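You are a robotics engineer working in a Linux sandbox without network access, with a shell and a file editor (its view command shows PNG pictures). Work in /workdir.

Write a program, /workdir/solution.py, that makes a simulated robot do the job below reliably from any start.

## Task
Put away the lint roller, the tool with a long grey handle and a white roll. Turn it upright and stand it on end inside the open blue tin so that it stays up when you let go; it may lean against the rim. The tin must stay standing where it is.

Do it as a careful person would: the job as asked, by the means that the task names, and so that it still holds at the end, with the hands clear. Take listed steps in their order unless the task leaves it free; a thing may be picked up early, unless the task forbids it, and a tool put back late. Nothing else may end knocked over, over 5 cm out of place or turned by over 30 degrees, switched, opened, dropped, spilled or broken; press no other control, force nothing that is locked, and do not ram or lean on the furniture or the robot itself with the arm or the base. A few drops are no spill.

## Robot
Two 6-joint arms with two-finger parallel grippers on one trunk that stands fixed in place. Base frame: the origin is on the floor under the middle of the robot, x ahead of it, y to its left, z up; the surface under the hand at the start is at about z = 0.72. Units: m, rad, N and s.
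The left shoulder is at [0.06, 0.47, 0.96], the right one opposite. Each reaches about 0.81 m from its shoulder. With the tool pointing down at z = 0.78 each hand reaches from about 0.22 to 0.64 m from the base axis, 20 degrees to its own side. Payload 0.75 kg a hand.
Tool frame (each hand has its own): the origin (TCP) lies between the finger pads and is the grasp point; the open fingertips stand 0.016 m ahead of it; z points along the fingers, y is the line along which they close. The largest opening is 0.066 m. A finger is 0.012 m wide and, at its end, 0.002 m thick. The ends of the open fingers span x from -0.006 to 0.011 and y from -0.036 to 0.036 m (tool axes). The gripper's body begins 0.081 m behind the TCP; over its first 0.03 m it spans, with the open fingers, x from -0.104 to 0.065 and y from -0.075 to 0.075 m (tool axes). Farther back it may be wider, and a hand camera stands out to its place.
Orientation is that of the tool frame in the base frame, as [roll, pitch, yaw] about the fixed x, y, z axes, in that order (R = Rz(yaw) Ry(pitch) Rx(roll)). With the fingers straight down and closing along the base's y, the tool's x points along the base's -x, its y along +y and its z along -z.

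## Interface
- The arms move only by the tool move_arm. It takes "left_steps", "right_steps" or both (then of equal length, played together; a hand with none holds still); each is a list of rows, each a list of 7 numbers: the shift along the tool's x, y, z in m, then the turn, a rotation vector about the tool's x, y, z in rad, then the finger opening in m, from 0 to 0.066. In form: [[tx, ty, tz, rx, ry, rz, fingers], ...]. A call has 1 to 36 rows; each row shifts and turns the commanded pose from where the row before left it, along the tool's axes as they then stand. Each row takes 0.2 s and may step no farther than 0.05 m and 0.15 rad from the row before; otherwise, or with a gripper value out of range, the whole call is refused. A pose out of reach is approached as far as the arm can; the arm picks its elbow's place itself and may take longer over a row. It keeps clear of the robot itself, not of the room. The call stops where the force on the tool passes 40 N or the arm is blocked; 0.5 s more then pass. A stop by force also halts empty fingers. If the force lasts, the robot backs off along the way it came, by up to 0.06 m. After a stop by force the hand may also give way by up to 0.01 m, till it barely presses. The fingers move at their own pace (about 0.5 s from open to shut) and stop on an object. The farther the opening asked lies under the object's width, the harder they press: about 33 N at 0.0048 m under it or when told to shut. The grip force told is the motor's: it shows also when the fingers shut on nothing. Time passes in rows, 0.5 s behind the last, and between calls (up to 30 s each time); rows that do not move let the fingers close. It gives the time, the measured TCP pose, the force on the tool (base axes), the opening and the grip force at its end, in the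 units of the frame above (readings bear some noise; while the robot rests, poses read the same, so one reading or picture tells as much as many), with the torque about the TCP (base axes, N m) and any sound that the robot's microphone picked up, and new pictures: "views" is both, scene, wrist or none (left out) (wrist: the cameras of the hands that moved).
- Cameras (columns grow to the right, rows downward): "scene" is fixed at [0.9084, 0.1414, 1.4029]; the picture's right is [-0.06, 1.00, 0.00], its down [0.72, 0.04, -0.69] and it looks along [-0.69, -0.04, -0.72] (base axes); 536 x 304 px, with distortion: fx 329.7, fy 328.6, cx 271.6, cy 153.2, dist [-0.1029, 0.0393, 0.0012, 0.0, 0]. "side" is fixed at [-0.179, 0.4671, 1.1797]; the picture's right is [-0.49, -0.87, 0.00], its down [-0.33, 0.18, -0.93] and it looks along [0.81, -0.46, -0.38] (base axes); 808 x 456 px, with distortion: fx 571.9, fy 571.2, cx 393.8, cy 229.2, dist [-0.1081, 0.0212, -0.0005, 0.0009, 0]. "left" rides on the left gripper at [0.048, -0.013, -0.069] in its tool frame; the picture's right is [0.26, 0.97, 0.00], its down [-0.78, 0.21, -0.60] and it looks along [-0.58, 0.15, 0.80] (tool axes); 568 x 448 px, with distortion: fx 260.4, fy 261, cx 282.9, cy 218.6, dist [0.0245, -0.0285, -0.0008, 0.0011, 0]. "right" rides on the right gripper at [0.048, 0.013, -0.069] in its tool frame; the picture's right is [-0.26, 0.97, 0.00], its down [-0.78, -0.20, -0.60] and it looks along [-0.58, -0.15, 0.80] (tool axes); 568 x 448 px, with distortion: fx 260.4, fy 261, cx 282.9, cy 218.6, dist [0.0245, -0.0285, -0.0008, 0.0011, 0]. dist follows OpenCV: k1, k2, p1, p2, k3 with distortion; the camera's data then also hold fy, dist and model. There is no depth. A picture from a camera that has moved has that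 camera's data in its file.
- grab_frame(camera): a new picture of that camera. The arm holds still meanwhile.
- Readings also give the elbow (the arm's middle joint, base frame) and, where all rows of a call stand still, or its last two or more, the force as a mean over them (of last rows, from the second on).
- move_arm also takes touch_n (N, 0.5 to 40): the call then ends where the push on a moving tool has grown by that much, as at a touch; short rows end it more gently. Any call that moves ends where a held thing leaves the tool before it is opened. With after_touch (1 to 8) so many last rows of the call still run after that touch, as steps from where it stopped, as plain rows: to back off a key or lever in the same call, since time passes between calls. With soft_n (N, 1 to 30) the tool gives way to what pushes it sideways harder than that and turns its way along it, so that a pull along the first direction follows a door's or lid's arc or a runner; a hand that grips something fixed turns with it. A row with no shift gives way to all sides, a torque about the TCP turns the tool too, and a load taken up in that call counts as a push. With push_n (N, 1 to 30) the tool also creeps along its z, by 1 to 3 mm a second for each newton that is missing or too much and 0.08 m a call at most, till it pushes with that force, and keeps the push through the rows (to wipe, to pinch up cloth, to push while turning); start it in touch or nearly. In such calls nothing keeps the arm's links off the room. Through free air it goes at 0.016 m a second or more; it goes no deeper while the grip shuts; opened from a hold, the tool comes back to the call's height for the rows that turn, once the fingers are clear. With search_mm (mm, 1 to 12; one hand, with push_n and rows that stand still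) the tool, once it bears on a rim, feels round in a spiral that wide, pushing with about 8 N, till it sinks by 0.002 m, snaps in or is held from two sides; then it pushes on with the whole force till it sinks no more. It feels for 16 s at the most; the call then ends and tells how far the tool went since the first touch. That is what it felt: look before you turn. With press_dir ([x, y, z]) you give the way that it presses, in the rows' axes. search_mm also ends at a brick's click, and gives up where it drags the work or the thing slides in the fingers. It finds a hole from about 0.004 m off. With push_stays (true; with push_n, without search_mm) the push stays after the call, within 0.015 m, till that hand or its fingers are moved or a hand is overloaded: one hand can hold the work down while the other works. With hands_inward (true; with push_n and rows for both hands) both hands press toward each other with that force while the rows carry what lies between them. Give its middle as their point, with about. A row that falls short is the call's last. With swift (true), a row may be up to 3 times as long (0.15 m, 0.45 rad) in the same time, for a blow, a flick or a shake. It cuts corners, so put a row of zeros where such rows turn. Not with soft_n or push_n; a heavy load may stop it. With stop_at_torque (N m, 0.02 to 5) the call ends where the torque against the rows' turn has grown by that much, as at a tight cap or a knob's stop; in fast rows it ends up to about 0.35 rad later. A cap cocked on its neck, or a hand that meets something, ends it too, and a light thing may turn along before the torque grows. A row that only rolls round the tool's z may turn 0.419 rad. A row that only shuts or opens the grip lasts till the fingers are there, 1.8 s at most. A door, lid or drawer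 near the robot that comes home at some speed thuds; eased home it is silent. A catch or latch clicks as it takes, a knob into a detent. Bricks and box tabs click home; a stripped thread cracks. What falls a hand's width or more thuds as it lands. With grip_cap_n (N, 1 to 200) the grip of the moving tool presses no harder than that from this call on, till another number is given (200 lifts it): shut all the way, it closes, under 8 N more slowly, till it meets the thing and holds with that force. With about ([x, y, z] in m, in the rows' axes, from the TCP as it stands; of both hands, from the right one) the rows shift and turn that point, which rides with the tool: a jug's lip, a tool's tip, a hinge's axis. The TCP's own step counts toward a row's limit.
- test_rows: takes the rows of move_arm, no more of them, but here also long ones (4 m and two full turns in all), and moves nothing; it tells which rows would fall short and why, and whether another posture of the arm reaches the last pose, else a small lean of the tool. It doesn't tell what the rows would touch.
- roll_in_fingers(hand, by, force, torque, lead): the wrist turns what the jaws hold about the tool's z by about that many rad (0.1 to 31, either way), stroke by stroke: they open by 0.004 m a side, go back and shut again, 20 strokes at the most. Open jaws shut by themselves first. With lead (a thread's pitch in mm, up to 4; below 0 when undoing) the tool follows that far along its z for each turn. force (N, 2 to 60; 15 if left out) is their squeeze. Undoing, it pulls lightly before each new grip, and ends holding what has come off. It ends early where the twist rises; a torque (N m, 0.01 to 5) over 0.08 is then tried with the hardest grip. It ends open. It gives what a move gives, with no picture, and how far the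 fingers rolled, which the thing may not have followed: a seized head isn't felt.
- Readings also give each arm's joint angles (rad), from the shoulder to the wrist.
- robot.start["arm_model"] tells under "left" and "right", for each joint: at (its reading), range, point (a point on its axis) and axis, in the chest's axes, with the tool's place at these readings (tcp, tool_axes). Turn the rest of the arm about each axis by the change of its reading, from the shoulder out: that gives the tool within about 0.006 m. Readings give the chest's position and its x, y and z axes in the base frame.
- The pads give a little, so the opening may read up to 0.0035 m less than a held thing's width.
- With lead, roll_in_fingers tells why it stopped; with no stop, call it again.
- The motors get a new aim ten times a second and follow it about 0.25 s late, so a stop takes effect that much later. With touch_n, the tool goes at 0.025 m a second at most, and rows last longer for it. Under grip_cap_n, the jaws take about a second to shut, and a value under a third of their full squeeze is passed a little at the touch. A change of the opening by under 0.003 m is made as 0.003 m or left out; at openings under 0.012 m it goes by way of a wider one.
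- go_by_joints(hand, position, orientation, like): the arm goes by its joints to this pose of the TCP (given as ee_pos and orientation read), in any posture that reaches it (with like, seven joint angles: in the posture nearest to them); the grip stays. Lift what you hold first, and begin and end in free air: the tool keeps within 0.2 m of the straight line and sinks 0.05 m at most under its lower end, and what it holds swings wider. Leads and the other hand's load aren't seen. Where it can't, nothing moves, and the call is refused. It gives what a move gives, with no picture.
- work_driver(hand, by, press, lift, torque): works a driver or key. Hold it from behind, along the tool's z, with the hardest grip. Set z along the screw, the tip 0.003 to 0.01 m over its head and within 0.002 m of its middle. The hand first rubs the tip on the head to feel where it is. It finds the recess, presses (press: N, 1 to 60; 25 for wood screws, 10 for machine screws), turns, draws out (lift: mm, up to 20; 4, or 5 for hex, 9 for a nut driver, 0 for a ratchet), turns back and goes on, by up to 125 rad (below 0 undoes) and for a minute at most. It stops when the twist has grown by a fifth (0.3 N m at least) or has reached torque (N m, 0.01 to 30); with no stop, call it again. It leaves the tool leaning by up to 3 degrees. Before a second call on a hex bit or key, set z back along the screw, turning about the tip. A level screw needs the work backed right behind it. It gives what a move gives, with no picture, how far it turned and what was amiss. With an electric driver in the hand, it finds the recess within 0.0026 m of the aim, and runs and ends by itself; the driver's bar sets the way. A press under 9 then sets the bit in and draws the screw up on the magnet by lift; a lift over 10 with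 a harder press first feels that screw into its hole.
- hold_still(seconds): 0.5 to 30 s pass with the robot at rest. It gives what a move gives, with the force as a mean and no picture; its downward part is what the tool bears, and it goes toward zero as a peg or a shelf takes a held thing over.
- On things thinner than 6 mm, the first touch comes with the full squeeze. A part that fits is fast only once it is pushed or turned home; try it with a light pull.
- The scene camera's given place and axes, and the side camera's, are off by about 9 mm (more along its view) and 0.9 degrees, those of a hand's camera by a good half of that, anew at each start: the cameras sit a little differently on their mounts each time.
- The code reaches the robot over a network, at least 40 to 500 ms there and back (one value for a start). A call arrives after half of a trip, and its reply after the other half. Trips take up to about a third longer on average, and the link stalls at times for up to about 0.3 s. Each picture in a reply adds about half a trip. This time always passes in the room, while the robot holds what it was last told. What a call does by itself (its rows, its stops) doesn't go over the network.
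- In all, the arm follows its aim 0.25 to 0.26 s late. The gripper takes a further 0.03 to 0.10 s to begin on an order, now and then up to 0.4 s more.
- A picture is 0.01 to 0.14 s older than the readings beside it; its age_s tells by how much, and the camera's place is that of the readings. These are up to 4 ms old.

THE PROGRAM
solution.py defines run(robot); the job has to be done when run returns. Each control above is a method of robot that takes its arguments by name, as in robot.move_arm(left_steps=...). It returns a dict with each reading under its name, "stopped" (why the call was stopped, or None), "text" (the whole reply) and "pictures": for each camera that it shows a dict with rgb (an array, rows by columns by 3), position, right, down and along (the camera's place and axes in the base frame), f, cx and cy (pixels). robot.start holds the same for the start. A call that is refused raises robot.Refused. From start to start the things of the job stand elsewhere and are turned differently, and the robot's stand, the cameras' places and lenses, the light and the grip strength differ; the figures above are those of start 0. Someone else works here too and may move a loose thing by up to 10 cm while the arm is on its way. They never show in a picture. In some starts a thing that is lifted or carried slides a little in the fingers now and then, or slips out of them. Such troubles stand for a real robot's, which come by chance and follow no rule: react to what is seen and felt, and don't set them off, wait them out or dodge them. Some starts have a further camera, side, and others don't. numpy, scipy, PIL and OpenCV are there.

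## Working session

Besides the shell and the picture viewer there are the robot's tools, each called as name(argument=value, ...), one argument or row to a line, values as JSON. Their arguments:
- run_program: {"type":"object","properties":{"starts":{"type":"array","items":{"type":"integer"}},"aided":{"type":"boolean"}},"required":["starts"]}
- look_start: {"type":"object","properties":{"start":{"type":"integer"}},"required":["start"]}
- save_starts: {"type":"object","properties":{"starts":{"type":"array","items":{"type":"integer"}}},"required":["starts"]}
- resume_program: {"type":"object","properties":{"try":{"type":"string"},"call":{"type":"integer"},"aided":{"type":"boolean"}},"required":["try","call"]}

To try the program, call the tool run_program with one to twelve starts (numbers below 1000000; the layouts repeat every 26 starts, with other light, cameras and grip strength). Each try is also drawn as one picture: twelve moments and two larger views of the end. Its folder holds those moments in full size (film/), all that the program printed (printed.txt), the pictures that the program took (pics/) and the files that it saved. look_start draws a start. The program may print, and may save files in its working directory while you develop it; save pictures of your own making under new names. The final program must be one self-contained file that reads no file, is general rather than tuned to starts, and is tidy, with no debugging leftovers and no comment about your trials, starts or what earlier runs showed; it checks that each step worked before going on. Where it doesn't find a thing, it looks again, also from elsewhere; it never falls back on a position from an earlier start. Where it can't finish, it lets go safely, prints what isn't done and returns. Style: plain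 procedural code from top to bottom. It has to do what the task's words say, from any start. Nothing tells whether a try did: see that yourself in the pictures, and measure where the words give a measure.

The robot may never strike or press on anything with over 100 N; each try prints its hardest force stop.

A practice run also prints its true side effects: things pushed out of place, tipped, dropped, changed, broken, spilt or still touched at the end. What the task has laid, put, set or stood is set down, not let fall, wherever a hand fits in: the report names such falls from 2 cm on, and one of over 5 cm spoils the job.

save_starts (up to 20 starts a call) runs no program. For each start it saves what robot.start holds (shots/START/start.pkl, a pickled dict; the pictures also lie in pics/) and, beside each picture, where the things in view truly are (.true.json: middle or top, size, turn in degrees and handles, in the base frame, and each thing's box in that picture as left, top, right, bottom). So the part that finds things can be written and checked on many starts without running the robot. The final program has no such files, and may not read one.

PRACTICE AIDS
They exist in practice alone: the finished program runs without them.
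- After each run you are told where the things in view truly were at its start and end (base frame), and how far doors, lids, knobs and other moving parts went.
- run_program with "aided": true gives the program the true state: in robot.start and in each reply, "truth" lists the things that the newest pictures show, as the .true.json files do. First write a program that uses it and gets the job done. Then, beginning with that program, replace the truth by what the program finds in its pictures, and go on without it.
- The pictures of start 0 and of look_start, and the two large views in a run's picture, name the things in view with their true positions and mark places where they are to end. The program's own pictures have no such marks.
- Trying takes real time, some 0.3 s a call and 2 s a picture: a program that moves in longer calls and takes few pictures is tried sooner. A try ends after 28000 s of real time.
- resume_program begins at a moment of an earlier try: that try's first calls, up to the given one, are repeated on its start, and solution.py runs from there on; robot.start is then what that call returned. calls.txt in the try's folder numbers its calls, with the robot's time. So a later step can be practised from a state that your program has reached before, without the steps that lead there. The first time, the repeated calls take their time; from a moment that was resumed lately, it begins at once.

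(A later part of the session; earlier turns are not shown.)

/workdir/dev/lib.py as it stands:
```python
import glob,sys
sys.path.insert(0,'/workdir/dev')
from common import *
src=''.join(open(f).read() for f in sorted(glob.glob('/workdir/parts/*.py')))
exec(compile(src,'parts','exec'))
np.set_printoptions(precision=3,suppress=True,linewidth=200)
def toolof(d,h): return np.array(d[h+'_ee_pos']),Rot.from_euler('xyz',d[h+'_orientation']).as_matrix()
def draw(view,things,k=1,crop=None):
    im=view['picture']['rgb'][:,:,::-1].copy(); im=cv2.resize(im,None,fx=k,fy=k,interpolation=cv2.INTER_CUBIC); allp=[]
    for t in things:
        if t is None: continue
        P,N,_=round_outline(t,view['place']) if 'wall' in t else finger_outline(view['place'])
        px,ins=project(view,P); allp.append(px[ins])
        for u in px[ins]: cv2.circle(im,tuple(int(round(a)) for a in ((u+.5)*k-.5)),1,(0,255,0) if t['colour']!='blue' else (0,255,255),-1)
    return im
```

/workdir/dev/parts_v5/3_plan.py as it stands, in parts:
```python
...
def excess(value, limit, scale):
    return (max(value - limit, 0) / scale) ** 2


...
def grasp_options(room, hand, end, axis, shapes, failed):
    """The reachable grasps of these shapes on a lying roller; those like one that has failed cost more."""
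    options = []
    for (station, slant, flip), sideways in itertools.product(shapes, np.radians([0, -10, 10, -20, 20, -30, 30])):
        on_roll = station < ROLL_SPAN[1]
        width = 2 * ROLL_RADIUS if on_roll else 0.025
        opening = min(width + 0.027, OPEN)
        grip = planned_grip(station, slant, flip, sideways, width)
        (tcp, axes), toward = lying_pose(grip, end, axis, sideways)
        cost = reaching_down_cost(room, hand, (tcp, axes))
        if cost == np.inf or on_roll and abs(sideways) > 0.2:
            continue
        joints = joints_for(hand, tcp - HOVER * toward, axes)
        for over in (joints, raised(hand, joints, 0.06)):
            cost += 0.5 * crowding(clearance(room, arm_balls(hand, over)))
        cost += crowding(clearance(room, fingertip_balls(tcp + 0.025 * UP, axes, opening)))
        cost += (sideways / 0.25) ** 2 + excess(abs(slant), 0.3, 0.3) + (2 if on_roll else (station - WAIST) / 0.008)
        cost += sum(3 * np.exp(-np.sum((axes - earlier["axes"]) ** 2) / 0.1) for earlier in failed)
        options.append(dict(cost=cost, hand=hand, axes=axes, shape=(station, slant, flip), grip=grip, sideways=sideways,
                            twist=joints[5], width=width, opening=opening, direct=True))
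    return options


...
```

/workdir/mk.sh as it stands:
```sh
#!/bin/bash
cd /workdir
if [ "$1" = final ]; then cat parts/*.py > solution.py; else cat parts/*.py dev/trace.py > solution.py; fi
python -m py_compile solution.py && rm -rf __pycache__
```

resume_program(
  try="020_start62",
  call=28,
  aided=true,
)

```text
start 62: the program ran to its end; ended at 46 s after 4 calls; force stops 0; side effects: none; picture: runs/021_start62/film.png
truly, at the start (base frame, m): lint roller middle [0.497, 0.074, 0.746], turned 111.0 degrees; tin pegs top [0.465, -0.186, 0.724], turned -89.0 degrees; pegs tin middle [0.465, -0.186, 0.775], turned -89.0 degrees; hand vacuum power button middle [0.626, -0.439, 0.872], slid to -0.0 (shut 0.0, open 0.002); radio tuning knob middle [0.508, 0.391, 0.776], turned to 0.0 degrees (shut 0.0, open 270.0); hand vacuum middle [0.626, -0.359, 0.796], turned -90.0 degrees
truly, at the end (base frame, m): lint roller middle [0.618, 0.121, 0.746], turned 111.0 degrees; tin pegs top [0.465, -0.186, 0.724], turned -89.0 degrees; pegs tin middle [0.465, -0.186, 0.775], turned -89.0 degrees; radio tuning knob middle [0.508, 0.391, 0.776], turned to 0.0 degrees (shut 0.0, open 270.0); radio middle [0.56, 0.49, 0.816], turned -90.0 degrees
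truly, parts that move: hand vacuum power button slides from 0 (shut) to 2 (open) mm: -0 at the start, -0 to -0 on the way, -0 at the end; radio tuning knob turns from 0 (shut) to 270 (open) degrees: 0 at the start, 0 to 0 on the way, 0 at the end
clock: 43.9
left_ee_pos: [0.2474, 0.3697, 1.1651]
left_orientation: [-3.124, 0.527, 2.653]
left_wrist_force: [-2.1, -2.7, -2.4]
left_torque: [-0.08, -0.31, 0.09]
left_finger_gap: 0.066
left_grip_force: 0.1
left_joint angles: [0.463, -0.757, 0.0, 1.92, 0.03, 1.454, -0.026]
left_elbow: [-0.086, 0.5431, 1.2188]
right_ee_pos: [0.5043, 0.0626, 0.7961]
right_orientation: [2.557, -0.356, 2.211]
right_wrist_force: [7.5, 9.3, 2.7]
right_torque: [-0.33, 0.26, 0.17]
right_finger_gap: 0.0
right_grip_force: 25.3
right_joint angles: [0.822, 1.063, 0.0, 0.853, 0.337, 0.6, 1.642]
right_elbow: [0.258, -0.257, 1.0539]
right joints allow a turn about the tool's z of: [1.396, -4.712]
chest position: [-0.0001, 0.0001, 0.9601]
chest axes: [[1.0, 0.0, 0.0], [0.0, 1.0, 0.0], [0.0, 0.0, 1.0]]
stopped in row 10 (right hand): the held thing left the tool; the commanded pose is now the measured one
stopped in row 10 (right hand): the held thing left the tool; the commanded pose is now the measured one
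[{'name': 'lint roller', 'centre': [0.598, 0.113, 0.746], 'size': [0.217, 0.051, 0.051], 'yaw': 111.0, 'tilt': 119, 'foot_top_z': [0.711, 0.781], 'handles': [[0.618, 0.06, 0.746]]}]
[{'name': 'lint roller', 'centre': [0.614, 0.119, 0.746], 'size': [0.217, 0.051, 0.051], 'yaw': 111.0, 'tilt': 82, 'foot_top_z': [0.717, 0.775], 'handles': [[0.633, 0.066, 0.746]]}]
[{'name': 'lint roller', 'centre': [0.619, 0.121, 0.746], 'size': [0.217, 0.051, 0.051], 'yaw': 111.0, 'tilt': 69, 'foot_top_z': [0.713, 0.779], 'handles': [[0.639, 0.068, 0.746]]}]
[{'name': 'lint roller', 'centre': [0.617, 0.12, 0.746], 'size': [0.217, 0.051, 0.051], 'yaw': 111.0, 'tilt': 74, 'foot_top_z': [0.714, 0.778], 'handles': [[0.637, 0.067, 0.746]]}]
```

resume_program(
  try="020_start62",
  call=27,
  aided=true,
)

```text
start 62: the program ran to its end; ended at 43 s after 4 calls; force stops 0; side effects: lint roller is still touched; picture: runs/022_start62/film.png
truly, at the start (base frame, m): lint roller middle [0.497, 0.074, 0.746], turned 111.0 degrees; tin pegs top [0.465, -0.186, 0.724], turned -89.0 degrees; pegs tin middle [0.465, -0.186, 0.775], turned -89.0 degrees; hand vacuum power button middle [0.626, -0.439, 0.872], slid to -0.0 (shut 0.0, open 0.002); radio tuning knob middle [0.508, 0.391, 0.776], turned to 0.0 degrees (shut 0.0, open 270.0); hand vacuum middle [0.626, -0.359, 0.796], turned -90.0 degrees
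truly, at the end (base frame, m): lint roller middle [0.5, 0.076, 0.746], turned 113.0 degrees; tin pegs top [0.465, -0.186, 0.724], turned -89.0 degrees; pegs tin middle [0.465, -0.186, 0.775], turned -89.0 degrees; radio tuning knob middle [0.508, 0.391, 0.776], turned to 0.0 degrees (shut 0.0, open 270.0); radio middle [0.56, 0.49, 0.816], turned -90.0 degrees
truly, parts that move: hand vacuum power button slides from 0 (shut) to 2 (open) mm: -0 at the start, -0 to -0 on the way, -0 at the end; radio tuning knob turns from 0 (shut) to 270 (open) degrees: 0 at the start, 0 to 0 on the way, 0 at the end
clock: 41.1
left_ee_pos: [0.2474, 0.3697, 1.1652]
left_orientation: [-3.128, 0.525, 2.651]
left_wrist_force: [6.8, -1.9, 10.6]
left_mean force: [7.32, -1.49, 10.43]
left_torque: [0.05, 0.32, -0.04]
left_finger_gap: 0.066
left_grip_force: 0.1
left_joint angles: [0.466, -0.757, 0.0, 1.92, 0.026, 1.454, -0.024]
left_elbow: [-0.0859, 0.5432, 1.219]
right_ee_pos: [0.5017, 0.057, 0.753]
right_orientation: [2.575, -0.351, 2.197]
right_wrist_force: [-11.8, -13.8, 6.3]
right_mean force: [-12.18, -13.96, 5.96]
right_torque: [-0.24, 0.29, 0.1]
right_finger_gap: 0.0214
right_grip_force: 32.2
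right_joint angles: [0.82, 1.129, 0.0, 0.864, 0.361, 0.541, 1.613]
right_elbow: [0.2619, -0.2531, 1.0341]
right joints allow a turn about the tool's z of: [1.396, -4.538]
chest position: [-0.0001, 0.0001, 0.9601]
chest axes: [[1.0, 0.0, 0.0], [0.0, 1.0, 0.0], [0.0, 0.0, 1.0]]
None
[{'name': 'lint roller', 'centre': [0.5, 0.076, 0.746], 'size': [0.217, 0.051, 0.051], 'yaw': 113.0, 'tilt': 1, 'foot_top_z': [0.72, 0.773], 'handles': [[0.522, 0.024, 0.747]]}]
[{'name': 'lint roller', 'centre': [0.5, 0.076, 0.746], 'size': [0.217, 0.051, 0.051], 'yaw': 113.0, 'tilt': 1, 'foot_top_z': [0.72, 0.773], 'handles': [[0.522, 0.024, 0.747]]}]
[{'name': 'lint roller', 'centre': [0.5, 0.076, 0.746], 'size': [0.217, 0.051, 0.051], 'yaw': 113.0, 'tilt': 1, 'foot_top_z': [0.72, 0.773], 'handles': [[0.522, 0.024, 0.747]]}]
[{'name': 'lint roller', 'centre': [0.5, 0.076, 0.746], 'size': [0.217, 0.051, 0.051], 'yaw': 113.0, 'tilt': 1, 'foot_top_z': [0.72, 0.773], 'handles': [[0.522, 0.024, 0.747]]}]
```

```bash
cd /workdir && cat > solution.py <<'EOF'
def run(robot):
    for c in ("right", "left", "side", "scene"):
        robot.grab_frame(camera=c)
EOF
```

```text
(no output)
```

resume_program(
  try="020_start62",
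  call=27,
  aided=true,
)

```text
start 62: the program ran to its end; ended at 43 s after 4 calls; force stops 0; side effects: lint roller is still touched; picture: runs/023_start62/film.png
truly, at the start (base frame, m): lint roller middle [0.497, 0.074, 0.746], turned 111.0 degrees; tin pegs top [0.465, -0.186, 0.724], turned -89.0 degrees; pegs tin middle [0.465, -0.186, 0.775], turned -89.0 degrees; hand vacuum power button middle [0.626, -0.439, 0.872], slid to -0.0 (shut 0.0, open 0.002); radio tuning knob middle [0.508, 0.391, 0.776], turned to 0.0 degrees (shut 0.0, open 270.0); hand vacuum middle [0.626, -0.359, 0.796], turned -90.0 degrees
truly, at the end (base frame, m): lint roller middle [0.5, 0.076, 0.746], turned 113.0 degrees; tin pegs top [0.465, -0.186, 0.724], turned -89.0 degrees; pegs tin middle [0.465, -0.186, 0.775], turned -89.0 degrees; radio tuning knob middle [0.508, 0.391, 0.776], turned to 0.0 degrees (shut 0.0, open 270.0); radio volume knob middle [0.508, 0.438, 0.776], turned to 0.0 degrees (shut 0.0, open 270.0); radio middle [0.56, 0.49, 0.816], turned -90.0 degrees
truly, parts that move: hand vacuum power button slides from 0 (shut) to 2 (open) mm: -0 at the start, -0 to -0 on the way, -0 at the end; radio tuning knob turns from 0 (shut) to 270 (open) degrees: 0 at the start, 0 to 0 on the way, 0 at the end; radio volume knob turns from 0 (shut) to 270 (open) degrees: 0 at the start, 0 to 0 on the way, 0 at the end
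```

```bash
cd /workdir && ./mk.sh final && md5sum solution.py && ls runs/023_start62/pics && python - <<'EOF'
from PIL import Image
import glob
d='/workdir/runs/023_start62/pics/'
g=lambda c: Image.open(sorted(glob.glob(d+'*_%s.png'%c))[-1]).convert('RGB')
sheet=Image.new('RGB',(1704,1344))
sheet.paste(g('right').resize((852,672)),(0,0))
sheet.paste(Image.open('/workdir/runs/020_start62/pics/026_right.png').convert('RGB').resize((852,672)),(852,0))
sheet.paste(g('left').crop((80,20,280,178)).resize((852,672),Image.BICUBIC),(0,672))
sheet.paste(g('side').resize((852,481)),(852,672))
sheet.save('/workdir/dev/g62.png')
EOF
python dev/t_pics.py runs/020_start62 47 2>&1 | head -6 | cut -c1-260; grep -h "^plan\|fingers.* 0 0\.\|left the" runs/*/trace.txt | grep -A2 "side -\?30 " | cut -c1-150 | tail -60
```

```text
07149ee779f744ef2d5ee7e6c9be0ede  solution.py
035_right.json
035_right.png
036_left.json
036_left.png
037_side.json
037_side.png
038_scene.json
038_scene.png
left [-10.   -0.6   8.2  -0.1  -0.    0.3]
right [-0.7 -0.2 -1.5 -0.  -0.   0. ]
005_left.png survey [457.5 174.2 745.3] [121. 120. 126. 128.] right (0.132, np.float64(0.4537856055185257), 1) 0.5235987755982988 7.112559590848467
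014_right.png tcp [477.4  34.4 804.6] end [454.2 178.  746.7] [ 77. 104. 124.] tin [ 464.6 -187.7  719.9] err [ 3.  -6.5 -2.8  1.6  1.  -0.9] miss [-11.1  -0.9  52.6] j [46.9 51.1 67.  26.1 27.4 88.5] to [47.  63.9 51.2 22.3 30.2 91.1]
021_right.png tcp [488.1  51.5 777.9] end [455.7 177.6 747. ] [ 68. 100. 125.] tin [ 465.8 -187.2  719.9] err [ 4.2 -6.6 -0.8  1.5  0.4 -1.4] miss [-9.7 -1.6 19.8] j [47.5 58.2 57.9 22.5 28.8 91.1] to [46.6 64.4 50.4 23.5 31.3 89.6]
026_right.png tcp [498.4  54.7 758.2] end [452.4 178.  746.5] [ 68.  78. 119.] tin [ 463.3 -188.5  719.9] err [ 3.1 -5.6 -0.   1.8  0.7 -0. ] miss [ 1.  -2.5 -0.3] j [46.6 63.4 51.1 23.5 31.8 89.5] to [47.1 63.9 51.1 21.2 30.5 92.4]
plan 1.5s cost 11.3 left shape [ 0.14  26.002  1.   ] side 30 twist 0.85 direct True failed 0
#36 80.6 fingers left 0 0.0179 28.7
plan 0.3s cost 0.6 left shape [ 0.14  26.002  1.   ] side 0 twist 1.25 direct True failed 0
--
plan 0.3s cost 8.1 left shape [ 0.14  26.002  1.   ] side 30 twist 1.04 direct True failed 2
plan 0.3s cost 1.1 left shape [ 0.14  26.002  1.   ] side -10 twist 2.01 direct True failed 0
#24 36.8 fingers left 0 0.022 33.6
--
plan 0.2s cost 6.8 right shape [ 0.14  26.002  1.   ] side 30 twist 1.52 direct True failed 0
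#27 41.4 fingers right 0 0.022 32.8
   !! STOP stopped in row 11 (right hand): the held thing left the tool; the commanded pose is now the measured one
--
plan 0.2s cost 8.7 right shape [ 0.155 16.001  1.   ] side 30 twist 1.84 direct True failed 2
#92 144.4 fingers right 0 0.0229 32.8
plan 0.8s cost 9.7 left shape [  0.14  -20.001   1.   ] side -10 twist -1.22 direct False failed 0
--
plan 1.4s cost 9.2 left shape [0.14 0.   1.  ] side -30 twist -0.69 direct True failed 0
#41 56.7 fingers left 0 0.0248 33.2
plan 0.3s cost 2.3 left shape [0.14  8.001 1.   ] side 0 twist 3.13 direct True failed 0
--
plan 0.2s cost 6.8 right shape [ 0.14  26.002  1.   ] side 30 twist 1.51 direct True failed 0
#27 36.3 fingers right 0 0.022 33.0
plan 0.6s cost 9.8 left shape [  0.14  -20.001   1.   ] side -10 twist -1.21 direct False failed 0
--
plan 0.2s cost 6.8 right shape [ 0.14  26.002  1.   ] side 30 twist 1.52 direct True failed 0
plan 0.2s cost 3.5 right shape [0.14  8.001 1.   ] side 10 twist 2.40 direct True failed 0
#41 66.9 fingers right 0 0.017 33.1
--
plan 0.3s cost 7.1 right shape [ 0.132 26.002  1.   ] side 30 twist 1.57 direct True failed 0
plan 2.6s cost 12.5 left shape [  0.07  -20.001  -1.   ] side 0 twist -2.80 direct False failed 0
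#34 58.0 fingers left 0 0.0505 29.4
```

View /workdir/dev/g62.png

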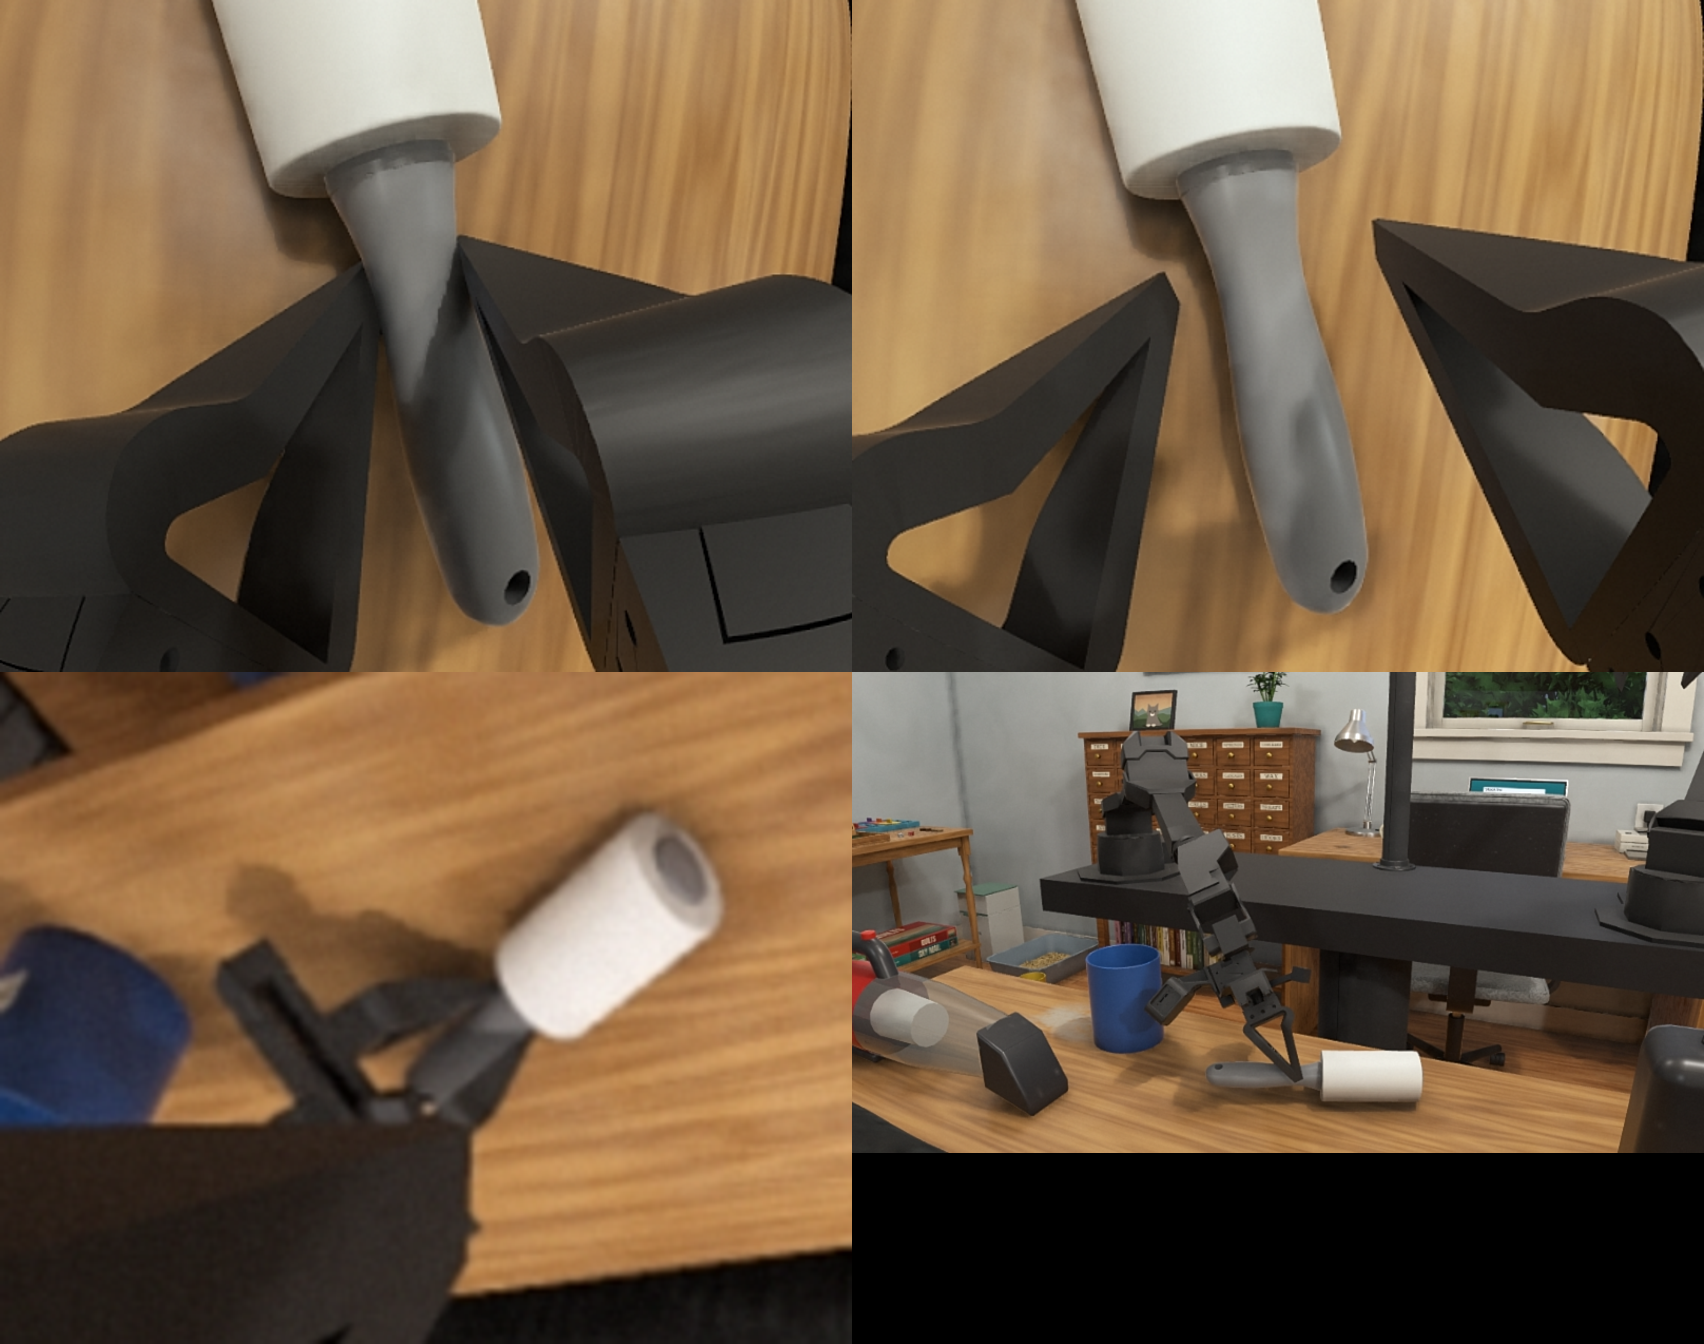

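```bash
cd /workdir && python - <<'EOF'
import glob,re,collections
rows=[]
for f in sorted(glob.glob('runs/*/trace.txt')):
    cur=None
    for l in open(f):
        if l.startswith('plan') and 'shape' in l:
            m=re.search(r'shape \[([^\]]*)\] side (-?\d+)',l)
            if not m: cur=None; continue
            sh=[float(x) for x in m[1].split()]
            cur=dict(run=f.split('/')[1],st=sh[0],slant=round(sh[1]),side=abs(int(m[2])),shut=None,lost=None); rows.append(cur)
        elif cur and re.search(r'fingers \w+ 0 ',l): cur['shut']=l.split()[-2:]; cur['at']=int(l.split()[0][1:]); n=0
        elif cur and 'left the tool' in l: cur['lost']=l.strip()[8:30]+' after %d travels'%n
        elif cur and cur['shut'] and 'travel' in l: n+=1
C=collections.defaultdict(lambda:[0,0])
for r in rows:
    if r['shut']:
        k=('roll' if r['st']<.1 else 'handle',r['side']); C[k][0]+=1; C[k][1]+=bool(r['lost'])
        if r['lost'] or r['side']>=20: print(r)
print(sorted(C.items()))
EOF
cat dev/t_plan.py
```

```text
{'run': '009_start12', 'st': 0.14, 'slant': -20, 'side': 10, 'shut': ['0.024', '32.3'], 'lost': 'stopped in row 11 (lef after 0 travels', 'at': 27}
{'run': '010_start13', 'st': 0.14, 'slant': 26, 'side': 30, 'shut': ['0.0179', '28.7'], 'lost': None, 'at': 36}
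{'run': '010_start14', 'st': 0.14, 'slant': 26, 'side': 0, 'shut': ['0.0237', '33.1'], 'lost': 'stopped in row 10 (lef after 1 travels', 'at': 35}
{'run': '010_start22', 'st': 0.14, 'slant': 8, 'side': 20, 'shut': ['0.0232', '33.4'], 'lost': None, 'at': 23}
{'run': '011_start31', 'st': 0.14, 'slant': 26, 'side': 10, 'shut': ['0.022', '26.0'], 'lost': 'stopped in row 10 (lef after 0 travels', 'at': 84}
{'run': '011_start36', 'st': 0.14, 'slant': 26, 'side': 30, 'shut': ['0.022', '32.8'], 'lost': 'stopped in row 11 (rig after 0 travels', 'at': 27}
{'run': '011_start36', 'st': 0.14, 'slant': -20, 'side': 10, 'shut': ['0.0223', '32.7'], 'lost': 'stopped in row 6 (left after 1 travels', 'at': 57}
{'run': '011_start36', 'st': 0.155, 'slant': 16, 'side': 30, 'shut': ['0.0229', '32.8'], 'lost': None, 'at': 92}
{'run': '013_start1010', 'st': 0.14, 'slant': 0, 'side': 30, 'shut': ['0.0248', '33.2'], 'lost': None, 'at': 41}
{'run': '013_start1024', 'st': 0.14, 'slant': 26, 'side': 30, 'shut': ['0.022', '33.0'], 'lost': None, 'at': 27}
{'run': '013_start1031', 'st': 0.14, 'slant': 26, 'side': 0, 'shut': ['0.0217', '21.4'], 'lost': 'stopped in row 11 (lef after 1 travels', 'at': 86}
{'run': '013_start1039', 'st': 0.14, 'slant': 8, 'side': 20, 'shut': ['0.0226', '32.7'], 'lost': None, 'at': 27}
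[(('handle', 0), [42, 2]), (('handle', 10), [30, 3]), (('handle', 20), [2, 0]), (('handle', 30), [5, 1]), (('roll', 0), [2, 0])]
from lib import *
import time,pickle
ims=[]
for s in range(int(sys.argv[1]),int(sys.argv[2])):
    d,t=load(s)
    views=[fixed_view(d['pictures'][c]) for c in ('scene','side') if (c!='side' or len(sys.argv)<4)]
    for h in ('left','right'):
        m=mount_error(d['pictures'][h],toolof(d,h))
        views.append(hand_view(d['pictures'][h],toolof(d,h),np.zeros(6) if m is None else m))
    views,tin,rol=fit_found(views,[search_tin(views),search_lying_roller(views)])
    t0=time.time(); room=room_map(views,rol,tin,0); t1=time.time(); p=make_plan(room,rol,[]); t2=time.time()
    if p['cost']<np.inf:
        h=p['hand']; q=grasp_posture(p,rol,np.zeros(6),0); pose=arm_pose(h,q)[:2]
        lay=None if p['direct'] else best_laying(room,h,p['grip'],laying_places(room))
        low=raised(h,q,0.06); far=raised(h,standing_posture(room,h,p['grip'],CARRY_HEIGHT,0),0) if p['direct'] else joints_for(h,lay['pose'][0]+HOVER*UP,lay['pose'][1])
        t3=time.time(); w=waypoint(room,h,low,far,p['grip']); t4=time.time()
        path=np.vstack([np.linspace(low,w,20),np.linspace(w,far,20)]); B=[roller_balls(*held_pose(arm_pose(h,j),p['grip'])) for j in path]
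        print(s,h[0],'cost %.1f'%p['cost'],'st %.3f sl %.0f fl %d side %.0f'%(p['shape'][0],np.degrees(p['shape'][1]),p['shape'][2],np.degrees(p['sideways'])),'q',q[3:],'str %.3f clr %.3f'%(np.linalg.norm(wrist_from_shoulder(h,*pose)),clearance(room,arm_balls(h,q))),'stand',np.round(standing_cost(room,h,p['grip']),2),'path rol %.3f arm %.3f top %.2f over %.2f'%(min(clearance(room,b) for b in B),min(clearance(room,arm_balls(h,j)) for j in path),max(b[:,2].min() for b in B)-.72,room['near_side']-min(b[2,0] for b in B)),lay and (round(lay['cost'],1),lay['end']),'%.1f %.1fs'%(t2-t1,t4-t3))
    else: print(s,'NO PLAN')
```

```bash
cd /workdir && python - <<'EOF'
import sys; sys.path.insert(0,'dev'); from sub import sub
sub('parts/3_plan.py',[('''        cost += (sideways / 0.25) ** 2 + excess(abs(slant), 0.3, 0.3) + (2 if on_roll else (station - WAIST) / 0.008)
''','''        # Tilted far sideways, the hand gets no more than its fingertips round the handle.
        cost += (sideways / 0.25) ** 2 + excess(abs(sideways), 0.36, 0.06)
        cost += excess(abs(slant), 0.3, 0.3) + (2 if on_roll else (station - WAIST) / 0.008)
''')])
EOF
./mk.sh final; md5sum solution.py; awk 'length>120' solution.py; cd dev; python t_plan.py 0 26 | cut -c1-230
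```

```text
79ec905e4f9307d95d92a5e9b7228d47  solution.py
0 l cost 2.1 st 0.132 sl 16 fl 1 side -10 q [-0.305  1.207 -0.36 ] str 0.535 clr 0.041 stand [1.11 0.  ] path rol 0.040 arm 0.068 top 0.26 over -0.01 None 0.4 0.2s
1 l cost 2.4 st 0.132 sl 8 fl 1 side 0 q [0.01  0.535 3.098] str 0.408 clr 0.045 stand [2.25 0.  ] path rol 0.029 arm 0.105 top 0.20 over 0.01 None 0.4 0.1s
2 l cost 4.6 st 0.132 sl 8 fl 1 side -10 q [-0.199  0.421 -1.628] str 0.381 clr 0.025 stand [2.15 0.  ] path rol 0.028 arm 0.025 top 0.22 over -0.00 None 0.4 0.1s
3 l cost 2.1 st 0.132 sl 26 fl 1 side 10 q [0.335 0.696 2.04 ] str 0.555 clr 0.034 stand [0.43 0.  ] path rol 0.029 arm 0.049 top 0.18 over -0.00 None 0.4 0.1s
4 l cost 2.1 st 0.132 sl 16 fl 1 side 10 q [0.352 1.117 0.631] str 0.536 clr 0.041 stand [1.11 0.  ] path rol 0.036 arm 0.094 top 0.23 over -0.00 None 0.4 0.1s
5 l cost 2.0 st 0.132 sl 16 fl 1 side 0 q [0.435 0.686 1.511] str 0.430 clr 0.023 stand [1.45 0.  ] path rol 0.039 arm 0.050 top 0.26 over 0.01 None 0.4 0.1s
6 l cost 3.0 st 0.132 sl 8 fl 1 side 0 q [-0.055  1.256 -0.348] str 0.556 clr 0.042 stand [2.22 0.  ] path rol 0.040 arm 0.069 top 0.26 over -0.01 None 0.4 0.1s
7 l cost 5.4 st 0.132 sl 0 fl 1 side 10 q [0.173 1.074 0.393] str 0.563 clr 0.041 stand [3.73 0.  ] path rol 0.036 arm 0.101 top 0.23 over -0.00 None 0.3 0.1s
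8 l cost 8.5 st 0.132 sl 0 fl 1 side -10 q [ 0.012  0.997 -1.655] str 0.567 clr 0.015 stand [3.73 0.  ] path rol 0.039 arm 0.012 top 0.26 over -0.00 None 0.4 0.1s
9 l cost 1.7 st 0.132 sl 16 fl 1 side 0 q [0.092 1.289 0.293] str 0.535 clr 0.044 stand [1.59 0.  ] path rol 0.033 arm 0.104 top 0.21 over -0.01 None 0.4 0.1s
10 l cost 10.9 st 0.132 sl -20 fl -1 side 0 q [-0.244  0.748 -2.494] str 0.543 clr 0.043 stand [ inf 0.16] path rol 0.071 arm 0.101 top 0.09 over -0.02 (np.float64(5.4), array([0.565, 0.146, 0.745])) 2.8 0.1s
11 l cost 1.7 st 0.132 sl 16 fl 1 side 0 q [0.057 0.523 2.991] str 0.460 clr 0.044 stand [1.45 0.  ] path rol 0.026 arm 0.097 top 0.18 over -0.00 None 0.4 0.1s
12 l cost 14.0 st 0.132 sl -20 fl -1 side 0 q [0.385 0.919 1.862] str 0.545 clr 0.043 stand [ inf 0.16] path rol 0.050 arm 0.089 top 0.10 over 0.03 (np.float64(11.5), array([0.579, 0.146, 0.745])) 1.2 0.1s
13 l cost 0.9 st 0.132 sl 26 fl 1 side 0 q [0.628 0.718 1.617] str 0.487 clr 0.042 stand [0.66 0.  ] path rol 0.035 arm 0.081 top 0.22 over 0.01 None 0.4 0.1s
14 l cost 0.9 st 0.132 sl 26 fl 1 side 0 q [0.622 0.817 1.152] str 0.444 clr 0.038 stand [0.64 0.  ] path rol 0.038 arm 0.069 top 0.24 over 0.01 None 0.4 0.1s
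15 l cost 1.4 st 0.132 sl 26 fl 1 side -10 q [0.703 0.708 1.898] str 0.477 clr 0.040 stand [0.43 0.  ] path rol 0.029 arm 0.100 top 0.21 over -0.00 None 0.4 0.1s
16 l cost 3.3 st 0.132 sl 26 fl 1 side 10 q [-0.439  0.419 -2.779] str 0.487 clr 0.039 stand [0.91 0.  ] path rol 0.035 arm 0.057 top 0.23 over -0.00 None 0.4 0.1s
17 l cost 7.6 st 0.132 sl 0 fl 1 side 10 q [ 0.172  1.242 -0.473] str 0.567 clr 0.015 stand [3.73 0.  ] path rol 0.039 arm 0.011 top 0.26 over -0.00 None 0.4 0.1s
18 l cost 0.9 st 0.132 sl 26 fl 1 side 0 q [0.58  0.885 0.944] str 0.433 clr 0.043 stand [0.64 0.  ] path rol 0.036 arm 0.097 top 0.23 over -0.00 None 0.4 0.1s
19 l cost 1.2 st 0.132 sl 26 fl 1 side 0 q [0.642 0.524 1.819] str 0.450 clr 0.043 stand [0.64 0.  ] path rol 0.032 arm 0.077 top 0.23 over 0.01 None 0.4 0.1s
20 l cost 2.1 st 0.132 sl 16 fl 1 side -10 q [0.512 0.532 2.401] str 0.416 clr 0.040 stand [1.11 0.  ] path rol 0.027 arm 0.099 top 0.19 over 0.01 None 0.4 0.1s
21 l cost 3.9 st 0.132 sl 16 fl 1 side 0 q [0.066 0.622 2.951] str 0.494 clr 0.044 stand [3.95 0.05] path rol 0.032 arm 0.066 top 0.18 over 0.02 None 0.3 0.1s
22 l cost 5.3 st 0.132 sl 8 fl 1 side -20 q [-0.365  0.927 -0.857] str 0.562 clr 0.037 stand [2.06 0.  ] path rol 0.006 arm 0.060 top 0.33 over 0.00 None 0.3 0.1s
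23 l cost 0.9 st 0.132 sl 26 fl 1 side 0 q [-0.613  0.716 -1.633] str 0.487 clr 0.043 stand [0.64 0.  ] path rol 0.036 arm 0.051 top 0.22 over -0.00 None 0.4 0.1s
24 l cost 1.4 st 0.132 sl 16 fl 1 side 0 q [-0.063  0.631 -2.953] str 0.492 clr 0.045 stand [1.45 0.  ] path rol 0.031 arm 0.093 top 0.22 over -0.00 None 0.4 0.1s
25 l cost 53.7 st 0.132 sl 0 fl -1 side 0 q [0.013 0.809 1.567] str 0.458 clr 0.045 stand [106.45   0.05] path rol 0.036 arm 0.051 top 0.24 over -0.00 (np.float64(91.5), array([0.582, 0.296, 0.745])) 4.2 0.1s
```

run_program(
  starts=[64,65,66,67,68,69,70,71,72,73,77,88],
  aided=false,
)

```text
start 64: the program ran to its end; ended at 209 s after 124 calls; force stops 0; side effects: none; picture: runs/024_start64/film.png
truly, at the start (base frame, m): lint roller middle [0.581, 0.238, 0.746], turned -147.0 degrees; tin pegs top [0.613, -0.086, 0.724], turned -80.0 degrees; pegs tin middle [0.613, -0.086, 0.775], turned -80.0 degrees; radio tuning knob middle [0.678, 0.38, 0.776], turned to 0.0 degrees (shut 0.0, open 270.0); radio volume knob middle [0.682, 0.426, 0.776], turned to 0.0 degrees (shut 0.0, open 270.0); hand vacuum middle [0.583, -0.365, 0.796], turned -95.0 degrees; hand vacuum power button middle [0.576, -0.445, 0.872], slid to -0.0 (shut 0.0, open 0.002); radio middle [0.738, 0.473, 0.816], turned -95.0 degrees
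truly, at the end (base frame, m): lint roller middle [0.612, -0.087, 0.832], turned -136.0 degrees; tin pegs top [0.613, -0.086, 0.724], turned -80.0 degrees; hand vacuum power button middle [0.576, -0.445, 0.872], slid to -0.0 (shut 0.0, open 0.002)
truly, parts that move: radio tuning knob turns from 0 (shut) to 270 (open) degrees: 0 at the start, 0 to 0 on the way, 0 at the end; radio volume knob turns from 0 (shut) to 270 (open) degrees: 0 at the start, 0 to 0 on the way, 0 at the end; hand vacuum power button slides from 0 (shut) to 2 (open) mm: -0 at the start, -0 to -0 on the way, -0 at the end
The lint roller stands in the tin.

start 65: the program ran to its end; ended at 101 s after 69 calls; force stops 0; side effects: none; picture: runs/024_start65/film.png
truly, at the start (base frame, m): lint roller middle [0.503, 0.148, 0.746], turned 15.0 degrees; pegs tin middle [0.54, -0.041, 0.775], turned -168.0 degrees; radio tuning knob middle [0.457, 0.428, 0.776], turned to 0.0 degrees (shut 0.0, open 270.0); hand vacuum power button middle [0.601, -0.416, 0.872], slid to -0.0 (shut 0.0, open 0.002); hand vacuum middle [0.608, -0.336, 0.796], turned -95.0 degrees; radio volume knob middle [0.46, 0.475, 0.776], turned to 0.0 degrees (shut 0.0, open 270.0); radio middle [0.516, 0.523, 0.816], turned -95.0 degrees
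truly, at the end (base frame, m): lint roller middle [0.541, -0.041, 0.832], turned 136.0 degrees
truly, parts that move: radio tuning knob turns from 0 (shut) to 270 (open) degrees: 0 at the start, 0 to 0 on the way, 0 at the end; hand vacuum power button slides from 0 (shut) to 2 (open) mm: -0 at the start, -0 to -0 on the way, -0 at the end; radio volume knob turns from 0 (shut) to 270 (open) degrees: 0 at the start, 0 to 0 on the way, 0 at the end
The lint roller stands in the tin.

start 66: the program ran to its end; ended at 90 s after 69 calls; force stops 0; side effects: none; picture: runs/024_start66/film.png
truly, at the start (base frame, m): lint roller middle [0.473, 0.271, 0.746], turned 50.0 degrees; tin pegs top [0.53, 0.015, 0.724], turned -159.0 degrees; pegs tin middle [0.53, 0.015, 0.775], turned -159.0 degrees; radio tuning knob middle [0.549, 0.451, 0.776], turned to 0.0 degrees (shut 0.0, open 270.0); radio middle [0.596, 0.552, 0.816], turned -87.0 degrees
truly, at the end (base frame, m): lint roller middle [0.53, 0.015, 0.832], turned 129.0 degrees
truly, parts that move: radio tuning knob turns from 0 (shut) to 270 (open) degrees: 0 at the start, 0 to 0 on the way, 0 at the end; radio volume knob turns from 0 (shut) to 270 (open) degrees: 0 at the start, 0 to 0 on the way, 0 at the end; hand vacuum power button slides from 0 (shut) to 2 (open) mm: -0 at the start, -0 to -0 on the way, -0 at the end
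The lint roller stands in the tin.

start 67: the program ran to its end; ended at 137 s after 85 calls; force stops 0; side effects: none; picture: runs/024_start67/film.png
truly, at the start (base frame, m): lint roller middle [0.468, 0.124, 0.746], turned -7.0 degrees; tin pegs top [0.439, -0.105, 0.724], turned 97.0 degrees; pegs tin middle [0.439, -0.105, 0.775], turned 97.0 degrees; radio tuning knob middle [0.474, 0.395, 0.776], turned to 0.0 degrees (shut 0.0, open 270.0); radio volume knob middle [0.476, 0.441, 0.776], turned to 0.0 degrees (shut 0.0, open 270.0); radio middle [0.529, 0.491, 0.816], turned -92.0 degrees; hand vacuum power button middle [0.626, -0.443, 0.872], slid to -0.0 (shut 0.0, open 0.002); hand vacuum middle [0.63, -0.362, 0.796], turned -92.0 degrees
truly, at the end (base frame, m): lint roller middle [0.44, -0.104, 0.832], turned 128.0 degrees; tin pegs top [0.439, -0.105, 0.724], turned 97.0 degrees
truly, parts that move: radio tuning knob turns from 0 (shut) to 270 (open) degrees: 0 at the start, 0 to 0 on the way, 0 at the end; radio volume knob turns from 0 (shut) to 270 (open) degrees: 0 at the start, 0 to 0 on the way, 0 at the end; hand vacuum power button slides from 0 (shut) to 2 (open) mm: -0 at the start, -0 to -0 on the way, -0 at the end
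The roller is not where it was; looking for it again.
The lint roller stands in the tin.

start 68: the program ran to its end; ended at 101 s after 71 calls; force stops 0; side effects: none; picture: runs/024_start68/film.png
truly, at the start (base frame, m): lint roller middle [0.547, 0.13, 0.746], turned -34.0 degrees; tin pegs top [0.432, -0.022, 0.724], turned 101.0 degrees; pegs tin middle [0.432, -0.022, 0.775], turned 101.0 degrees; hand vacuum power button middle [0.588, -0.44, 0.872], slid to -0.0 (shut 0.0, open 0.002); hand vacuum middle [0.597, -0.36, 0.796], turned -96.0 degrees
truly, at the end (base frame, m): lint roller middle [0.428, -0.027, 0.832], turned 121.0 degrees; tin pegs top [0.432, -0.022, 0.724], turned 101.0 degrees
truly, parts that move: hand vacuum power button slides from 0 (shut) to 2 (open) mm: -0 at the start, -0 to -0 on the way, -0 at the end; radio tuning knob turns from 0 (shut) to 270 (open) degrees: 0 at the start, 0 to 0 on the way, 0 at the end; radio volume knob turns from 0 (shut) to 270 (open) degrees: 0 at the start, 0 to 0 on the way, 0 at the end
The lint roller stands in the tin.

start 69: the program ran to its end; ended at 124 s after 78 calls; force stops 0; side effects: none; picture: runs/024_start69/film.png
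truly, at the start (base frame, m): lint roller middle [0.582, 0.365, 0.746], turned -169.0 degrees; tin pegs top [0.429, -0.018, 0.724], turned -74.0 degrees; radio tuning knob middle [0.511, 0.478, 0.776], turned to 0.0 degrees (shut 0.0, open 270.0); radio volume knob middle [0.51, 0.525, 0.776], turned to 0.0 degrees (shut 0.0, open 270.0); pegs tin middle [0.429, -0.018, 0.775], turned -74.0 degrees; radio middle [0.56, 0.578, 0.816], turned -89.0 degrees
truly, at the end (base frame, m): lint roller middle [0.44, -0.01, 0.832], turned 118.0 degrees; tin pegs top [0.429, -0.018, 0.724], turned -74.0 degrees
truly, parts that move: radio tuning knob turns from 0 (shut) to 270 (open) degrees: 0 at the start, 0 to 0 on the way, 0 at the end; radio volume knob turns from 0 (shut) to 270 (open) degrees: 0 at the start, 0 to 0 on the way, 0 at the end; hand vacuum power button slides from 0 (shut) to 2 (open) mm: -0 at the start, -0 to -0 on the way, -0 at the end
The lint roller stands in the tin.

start 70: the program ran to its end; ended at 125 s after 83 calls; force stops 0; side effects: none; picture: runs/024_start70/film.png
truly, at the start (base frame, m): lint roller middle [0.39, 0.203, 0.746], turned 48.0 degrees; tin pegs top [0.402, -0.044, 0.724], turned -48.0 degrees; pegs tin middle [0.402, -0.044, 0.775], turned -48.0 degrees; radio tuning knob middle [0.345, 0.417, 0.776], turned to 0.0 degrees (shut 0.0, open 270.0); radio volume knob middle [0.342, 0.464, 0.776], turned to 0.0 degrees (shut 0.0, open 270.0); radio middle [0.389, 0.519, 0.816], turned -86.0 degrees
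truly, at the end (base frame, m): lint roller middle [0.4, -0.044, 0.832], turned 110.0 degrees; tin pegs top [0.402, -0.044, 0.724], turned -48.0 degrees; radio tuning knob middle [0.345, 0.417, 0.776], turned to 0.0 degrees (shut 0.0, open 270.0); radio volume knob middle [0.342, 0.464, 0.776], turned to 0.0 degrees (shut 0.0, open 270.0); radio middle [0.389, 0.519, 0.816], turned -86.0 degrees
truly, parts that move: radio tuning knob turns from 0 (shut) to 270 (open) degrees: 0 at the start, 0 to 0 on the way, 0 at the end; radio volume knob turns from 0 (shut) to 270 (open) degrees: 0 at the start, 0 to 0 on the way, 0 at the end; hand vacuum power button slides from 0 (shut) to 2 (open) mm: -0 at the start, -0 to -0 on the way, -0 at the end
The roller is not where it was; looking for it again.
The lint roller stands in the tin.

start 71: the program ran to its end; ended at 133 s after 94 calls; force stops 0; side effects: none; picture: runs/024_start71/film.png
truly, at the start (base frame, m): lint roller middle [0.433, 0.098, 0.746], turned -7.0 degrees; tin pegs top [0.531, -0.021, 0.724], turned -81.0 degrees; radio tuning knob middle [0.541, 0.399, 0.776], turned to 0.0 degrees (shut 0.0, open 270.0); radio volume knob middle [0.539, 0.446, 0.776], turned to 0.0 degrees (shut 0.0, open 270.0); pegs tin middle [0.531, -0.021, 0.775], turned -81.0 degrees; radio middle [0.589, 0.499, 0.816], turned -88.0 degrees; hand vacuum power button middle [0.615, -0.393, 0.872], slid to -0.0 (shut 0.0, open 0.002); hand vacuum middle [0.613, -0.312, 0.796], turned -88.0 degrees
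truly, at the end (base frame, m): lint roller middle [0.533, -0.02, 0.832], turned 129.0 degrees
truly, parts that move: radio tuning knob turns from 0 (shut) to 270 (open) degrees: 0 at the start, 0 to 0 on the way, 0 at the end; radio volume knob turns from 0 (shut) to 270 (open) degrees: 0 at the start, 0 to 0 on the way, 0 at the end; hand vacuum power button slides from 0 (shut) to 2 (open) mm: -0 at the start, -0 to -0 on the way, -0 at the end
The roller is not where it was; looking for it again.
The lint roller stands in the tin.

start 72: the program ran to its end; ended at 98 s after 71 calls; force stops 0; side effects: none; picture: runs/024_start72/film.png
truly, at the start (base frame, m): lint roller middle [0.476, 0.235, 0.746], turned -17.0 degrees; pegs tin middle [0.526, -0.012, 0.775], turned -48.0 degrees; radio tuning knob middle [0.353, 0.456, 0.776], turned to 0.0 degrees (shut 0.0, open 270.0); radio volume knob middle [0.348, 0.503, 0.776], turned to 0.0 degrees (shut 0.0, open 270.0); radio middle [0.395, 0.56, 0.816], turned -85.0 degrees; hand vacuum power button middle [0.628, -0.352, 0.872], slid to -0.0 (shut 0.0, open 0.002); hand vacuum middle [0.62, -0.272, 0.796], turned -85.0 degrees
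truly, at the end (base frame, m): lint roller middle [0.526, -0.01, 0.832], turned 137.0 degrees; radio tuning knob middle [0.353, 0.456, 0.776], turned to 0.0 degrees (shut 0.0, open 270.0); radio volume knob middle [0.348, 0.503, 0.776], turned to 0.0 degrees (shut 0.0, open 270.0); radio middle [0.395, 0.56, 0.816], turned -85.0 degrees
truly, parts that move: radio tuning knob turns from 0 (shut) to 270 (open) degrees: 0 at the start, 0 to 0 on the way, 0 at the end; radio volume knob turns from 0 (shut) to 270 (open) degrees: 0 at the start, 0 to 0 on the way, 0 at the end; hand vacuum power button slides from 0 (shut) to 2 (open) mm: -0 at the start, -0 to -0 on the way, -0 at the end
The lint roller stands in the tin.

start 73: the program ran to its end; ended at 101 s after 72 calls; force stops 0; side effects: none; picture: runs/024_start73/film.png
truly, at the start (base frame, m): lint roller middle [0.561, 0.201, 0.746], turned -22.0 degrees; tin pegs top [0.487, -0.165, 0.724], turned -27.0 degrees; pegs tin middle [0.487, -0.165, 0.775], turned -27.0 degrees; hand vacuum power button middle [0.623, -0.417, 0.872], slid to -0.0 (shut 0.0, open 0.002); radio tuning knob middle [0.595, 0.358, 0.776], turned to 0.0 degrees (shut 0.0, open 270.0); hand vacuum middle [0.626, -0.337, 0.796], turned -92.0 degrees
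truly, at the end (base frame, m): lint roller middle [0.491, -0.168, 0.832], turned 124.0 degrees; tin pegs top [0.487, -0.165, 0.724], turned -27.0 degrees
truly, parts that move: hand vacuum power button slides from 0 (shut) to 2 (open) mm: -0 at the start, -0 to -0 on the way, -0 at the end; radio tuning knob turns from 0 (shut) to 270 (open) degrees: 0 at the start, 0 to 0 on the way, 0 at the end; radio volume knob turns from 0 (shut) to 270 (open) degrees: 0 at the start, 0 to 0 on the way, 0 at the end
The lint roller stands in the tin.

start 77: the program ran to its end; ended at 106 s after 69 calls; force stops 0; side effects: none; picture: runs/024_start77/film.png
truly, at the start (base frame, m): lint roller middle [0.454, 0.245, 0.746], turned -117.0 degrees; tin pegs top [0.458, -0.1, 0.724], turned -86.0 degrees; pegs tin middle [0.458, -0.1, 0.775], turned -86.0 degrees; radio tuning knob middle [0.409, 0.408, 0.776], turned to 0.0 degrees (shut 0.0, open 270.0); radio volume knob middle [0.404, 0.454, 0.776], turned to 0.0 degrees (shut 0.0, open 270.0); radio middle [0.449, 0.512, 0.816], turned -84.0 degrees; hand vacuum power button middle [0.713, -0.394, 0.872], slid to -0.0 (shut 0.0, open 0.002); hand vacuum middle [0.704, -0.314, 0.796], turned -84.0 degrees
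truly, at the end (base frame, m): lint roller middle [0.46, -0.101, 0.832], turned 111.0 degrees; tin pegs top [0.458, -0.1, 0.724], turned -86.0 degrees; radio tuning knob middle [0.409, 0.408, 0.776], turned to 0.0 degrees (shut 0.0, open 270.0); radio volume knob middle [0.404, 0.454, 0.776], turned to 0.0 degrees (shut 0.0, open 270.0); radio middle [0.449, 0.512, 0.816], turned -84.0 degrees
truly, parts that move: radio tuning knob turns from 0 (shut) to 270 (open) degrees: 0 at the start, 0 to 0 on the way, 0 at the end; radio volume knob turns from 0 (shut) to 270 (open) degrees: 0 at the start, 0 to 0 on the way, 0 at the end; hand vacuum power button slides from 0 (shut) to 2 (open) mm: -0 at the start, -0 to -0 on the way, -0 at the end
The lint roller stands in the tin.

start 88: the program ran to its end; ended at 307 s after 195 calls; force stops 0; side effects: none; picture: runs/024_start88/film.png
truly, at the start (base frame, m): lint roller middle [0.497, 0.074, 0.746], turned 111.0 degrees; tin pegs top [0.465, -0.186, 0.724], turned -89.0 degrees; hand vacuum power button middle [0.626, -0.439, 0.872], slid to -0.0 (shut 0.0, open 0.002); pegs tin middle [0.465, -0.186, 0.775], turned -89.0 degrees; hand vacuum middle [0.626, -0.359, 0.796], turned -90.0 degrees; radio tuning knob middle [0.509, 0.391, 0.776], turned to 0.0 degrees (shut 0.0, open 270.0); radio volume knob middle [0.508, 0.438, 0.776], turned to 0.0 degrees (shut 0.0, open 270.0)
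truly, at the end (base frame, m): lint roller middle [0.465, -0.185, 0.832], turned 15.0 degrees; tin pegs top [0.465, -0.186, 0.724], turned -89.0 degrees
truly, parts that move: hand vacuum power button slides from 0 (shut) to 2 (open) mm: -0 at the start, -0 to -0 on the way, -0 at the end; radio tuning knob turns from 0 (shut) to 270 (open) degrees: 0 at the start, 0 to 0 on the way, 0 at the end; radio volume knob turns from 0 (shut) to 270 (open) degrees: 0 at the start, 0 to 0 on the way, 0 at the end
The roller is not where it was; looking for it again.
The lint roller stands in the tin.
```

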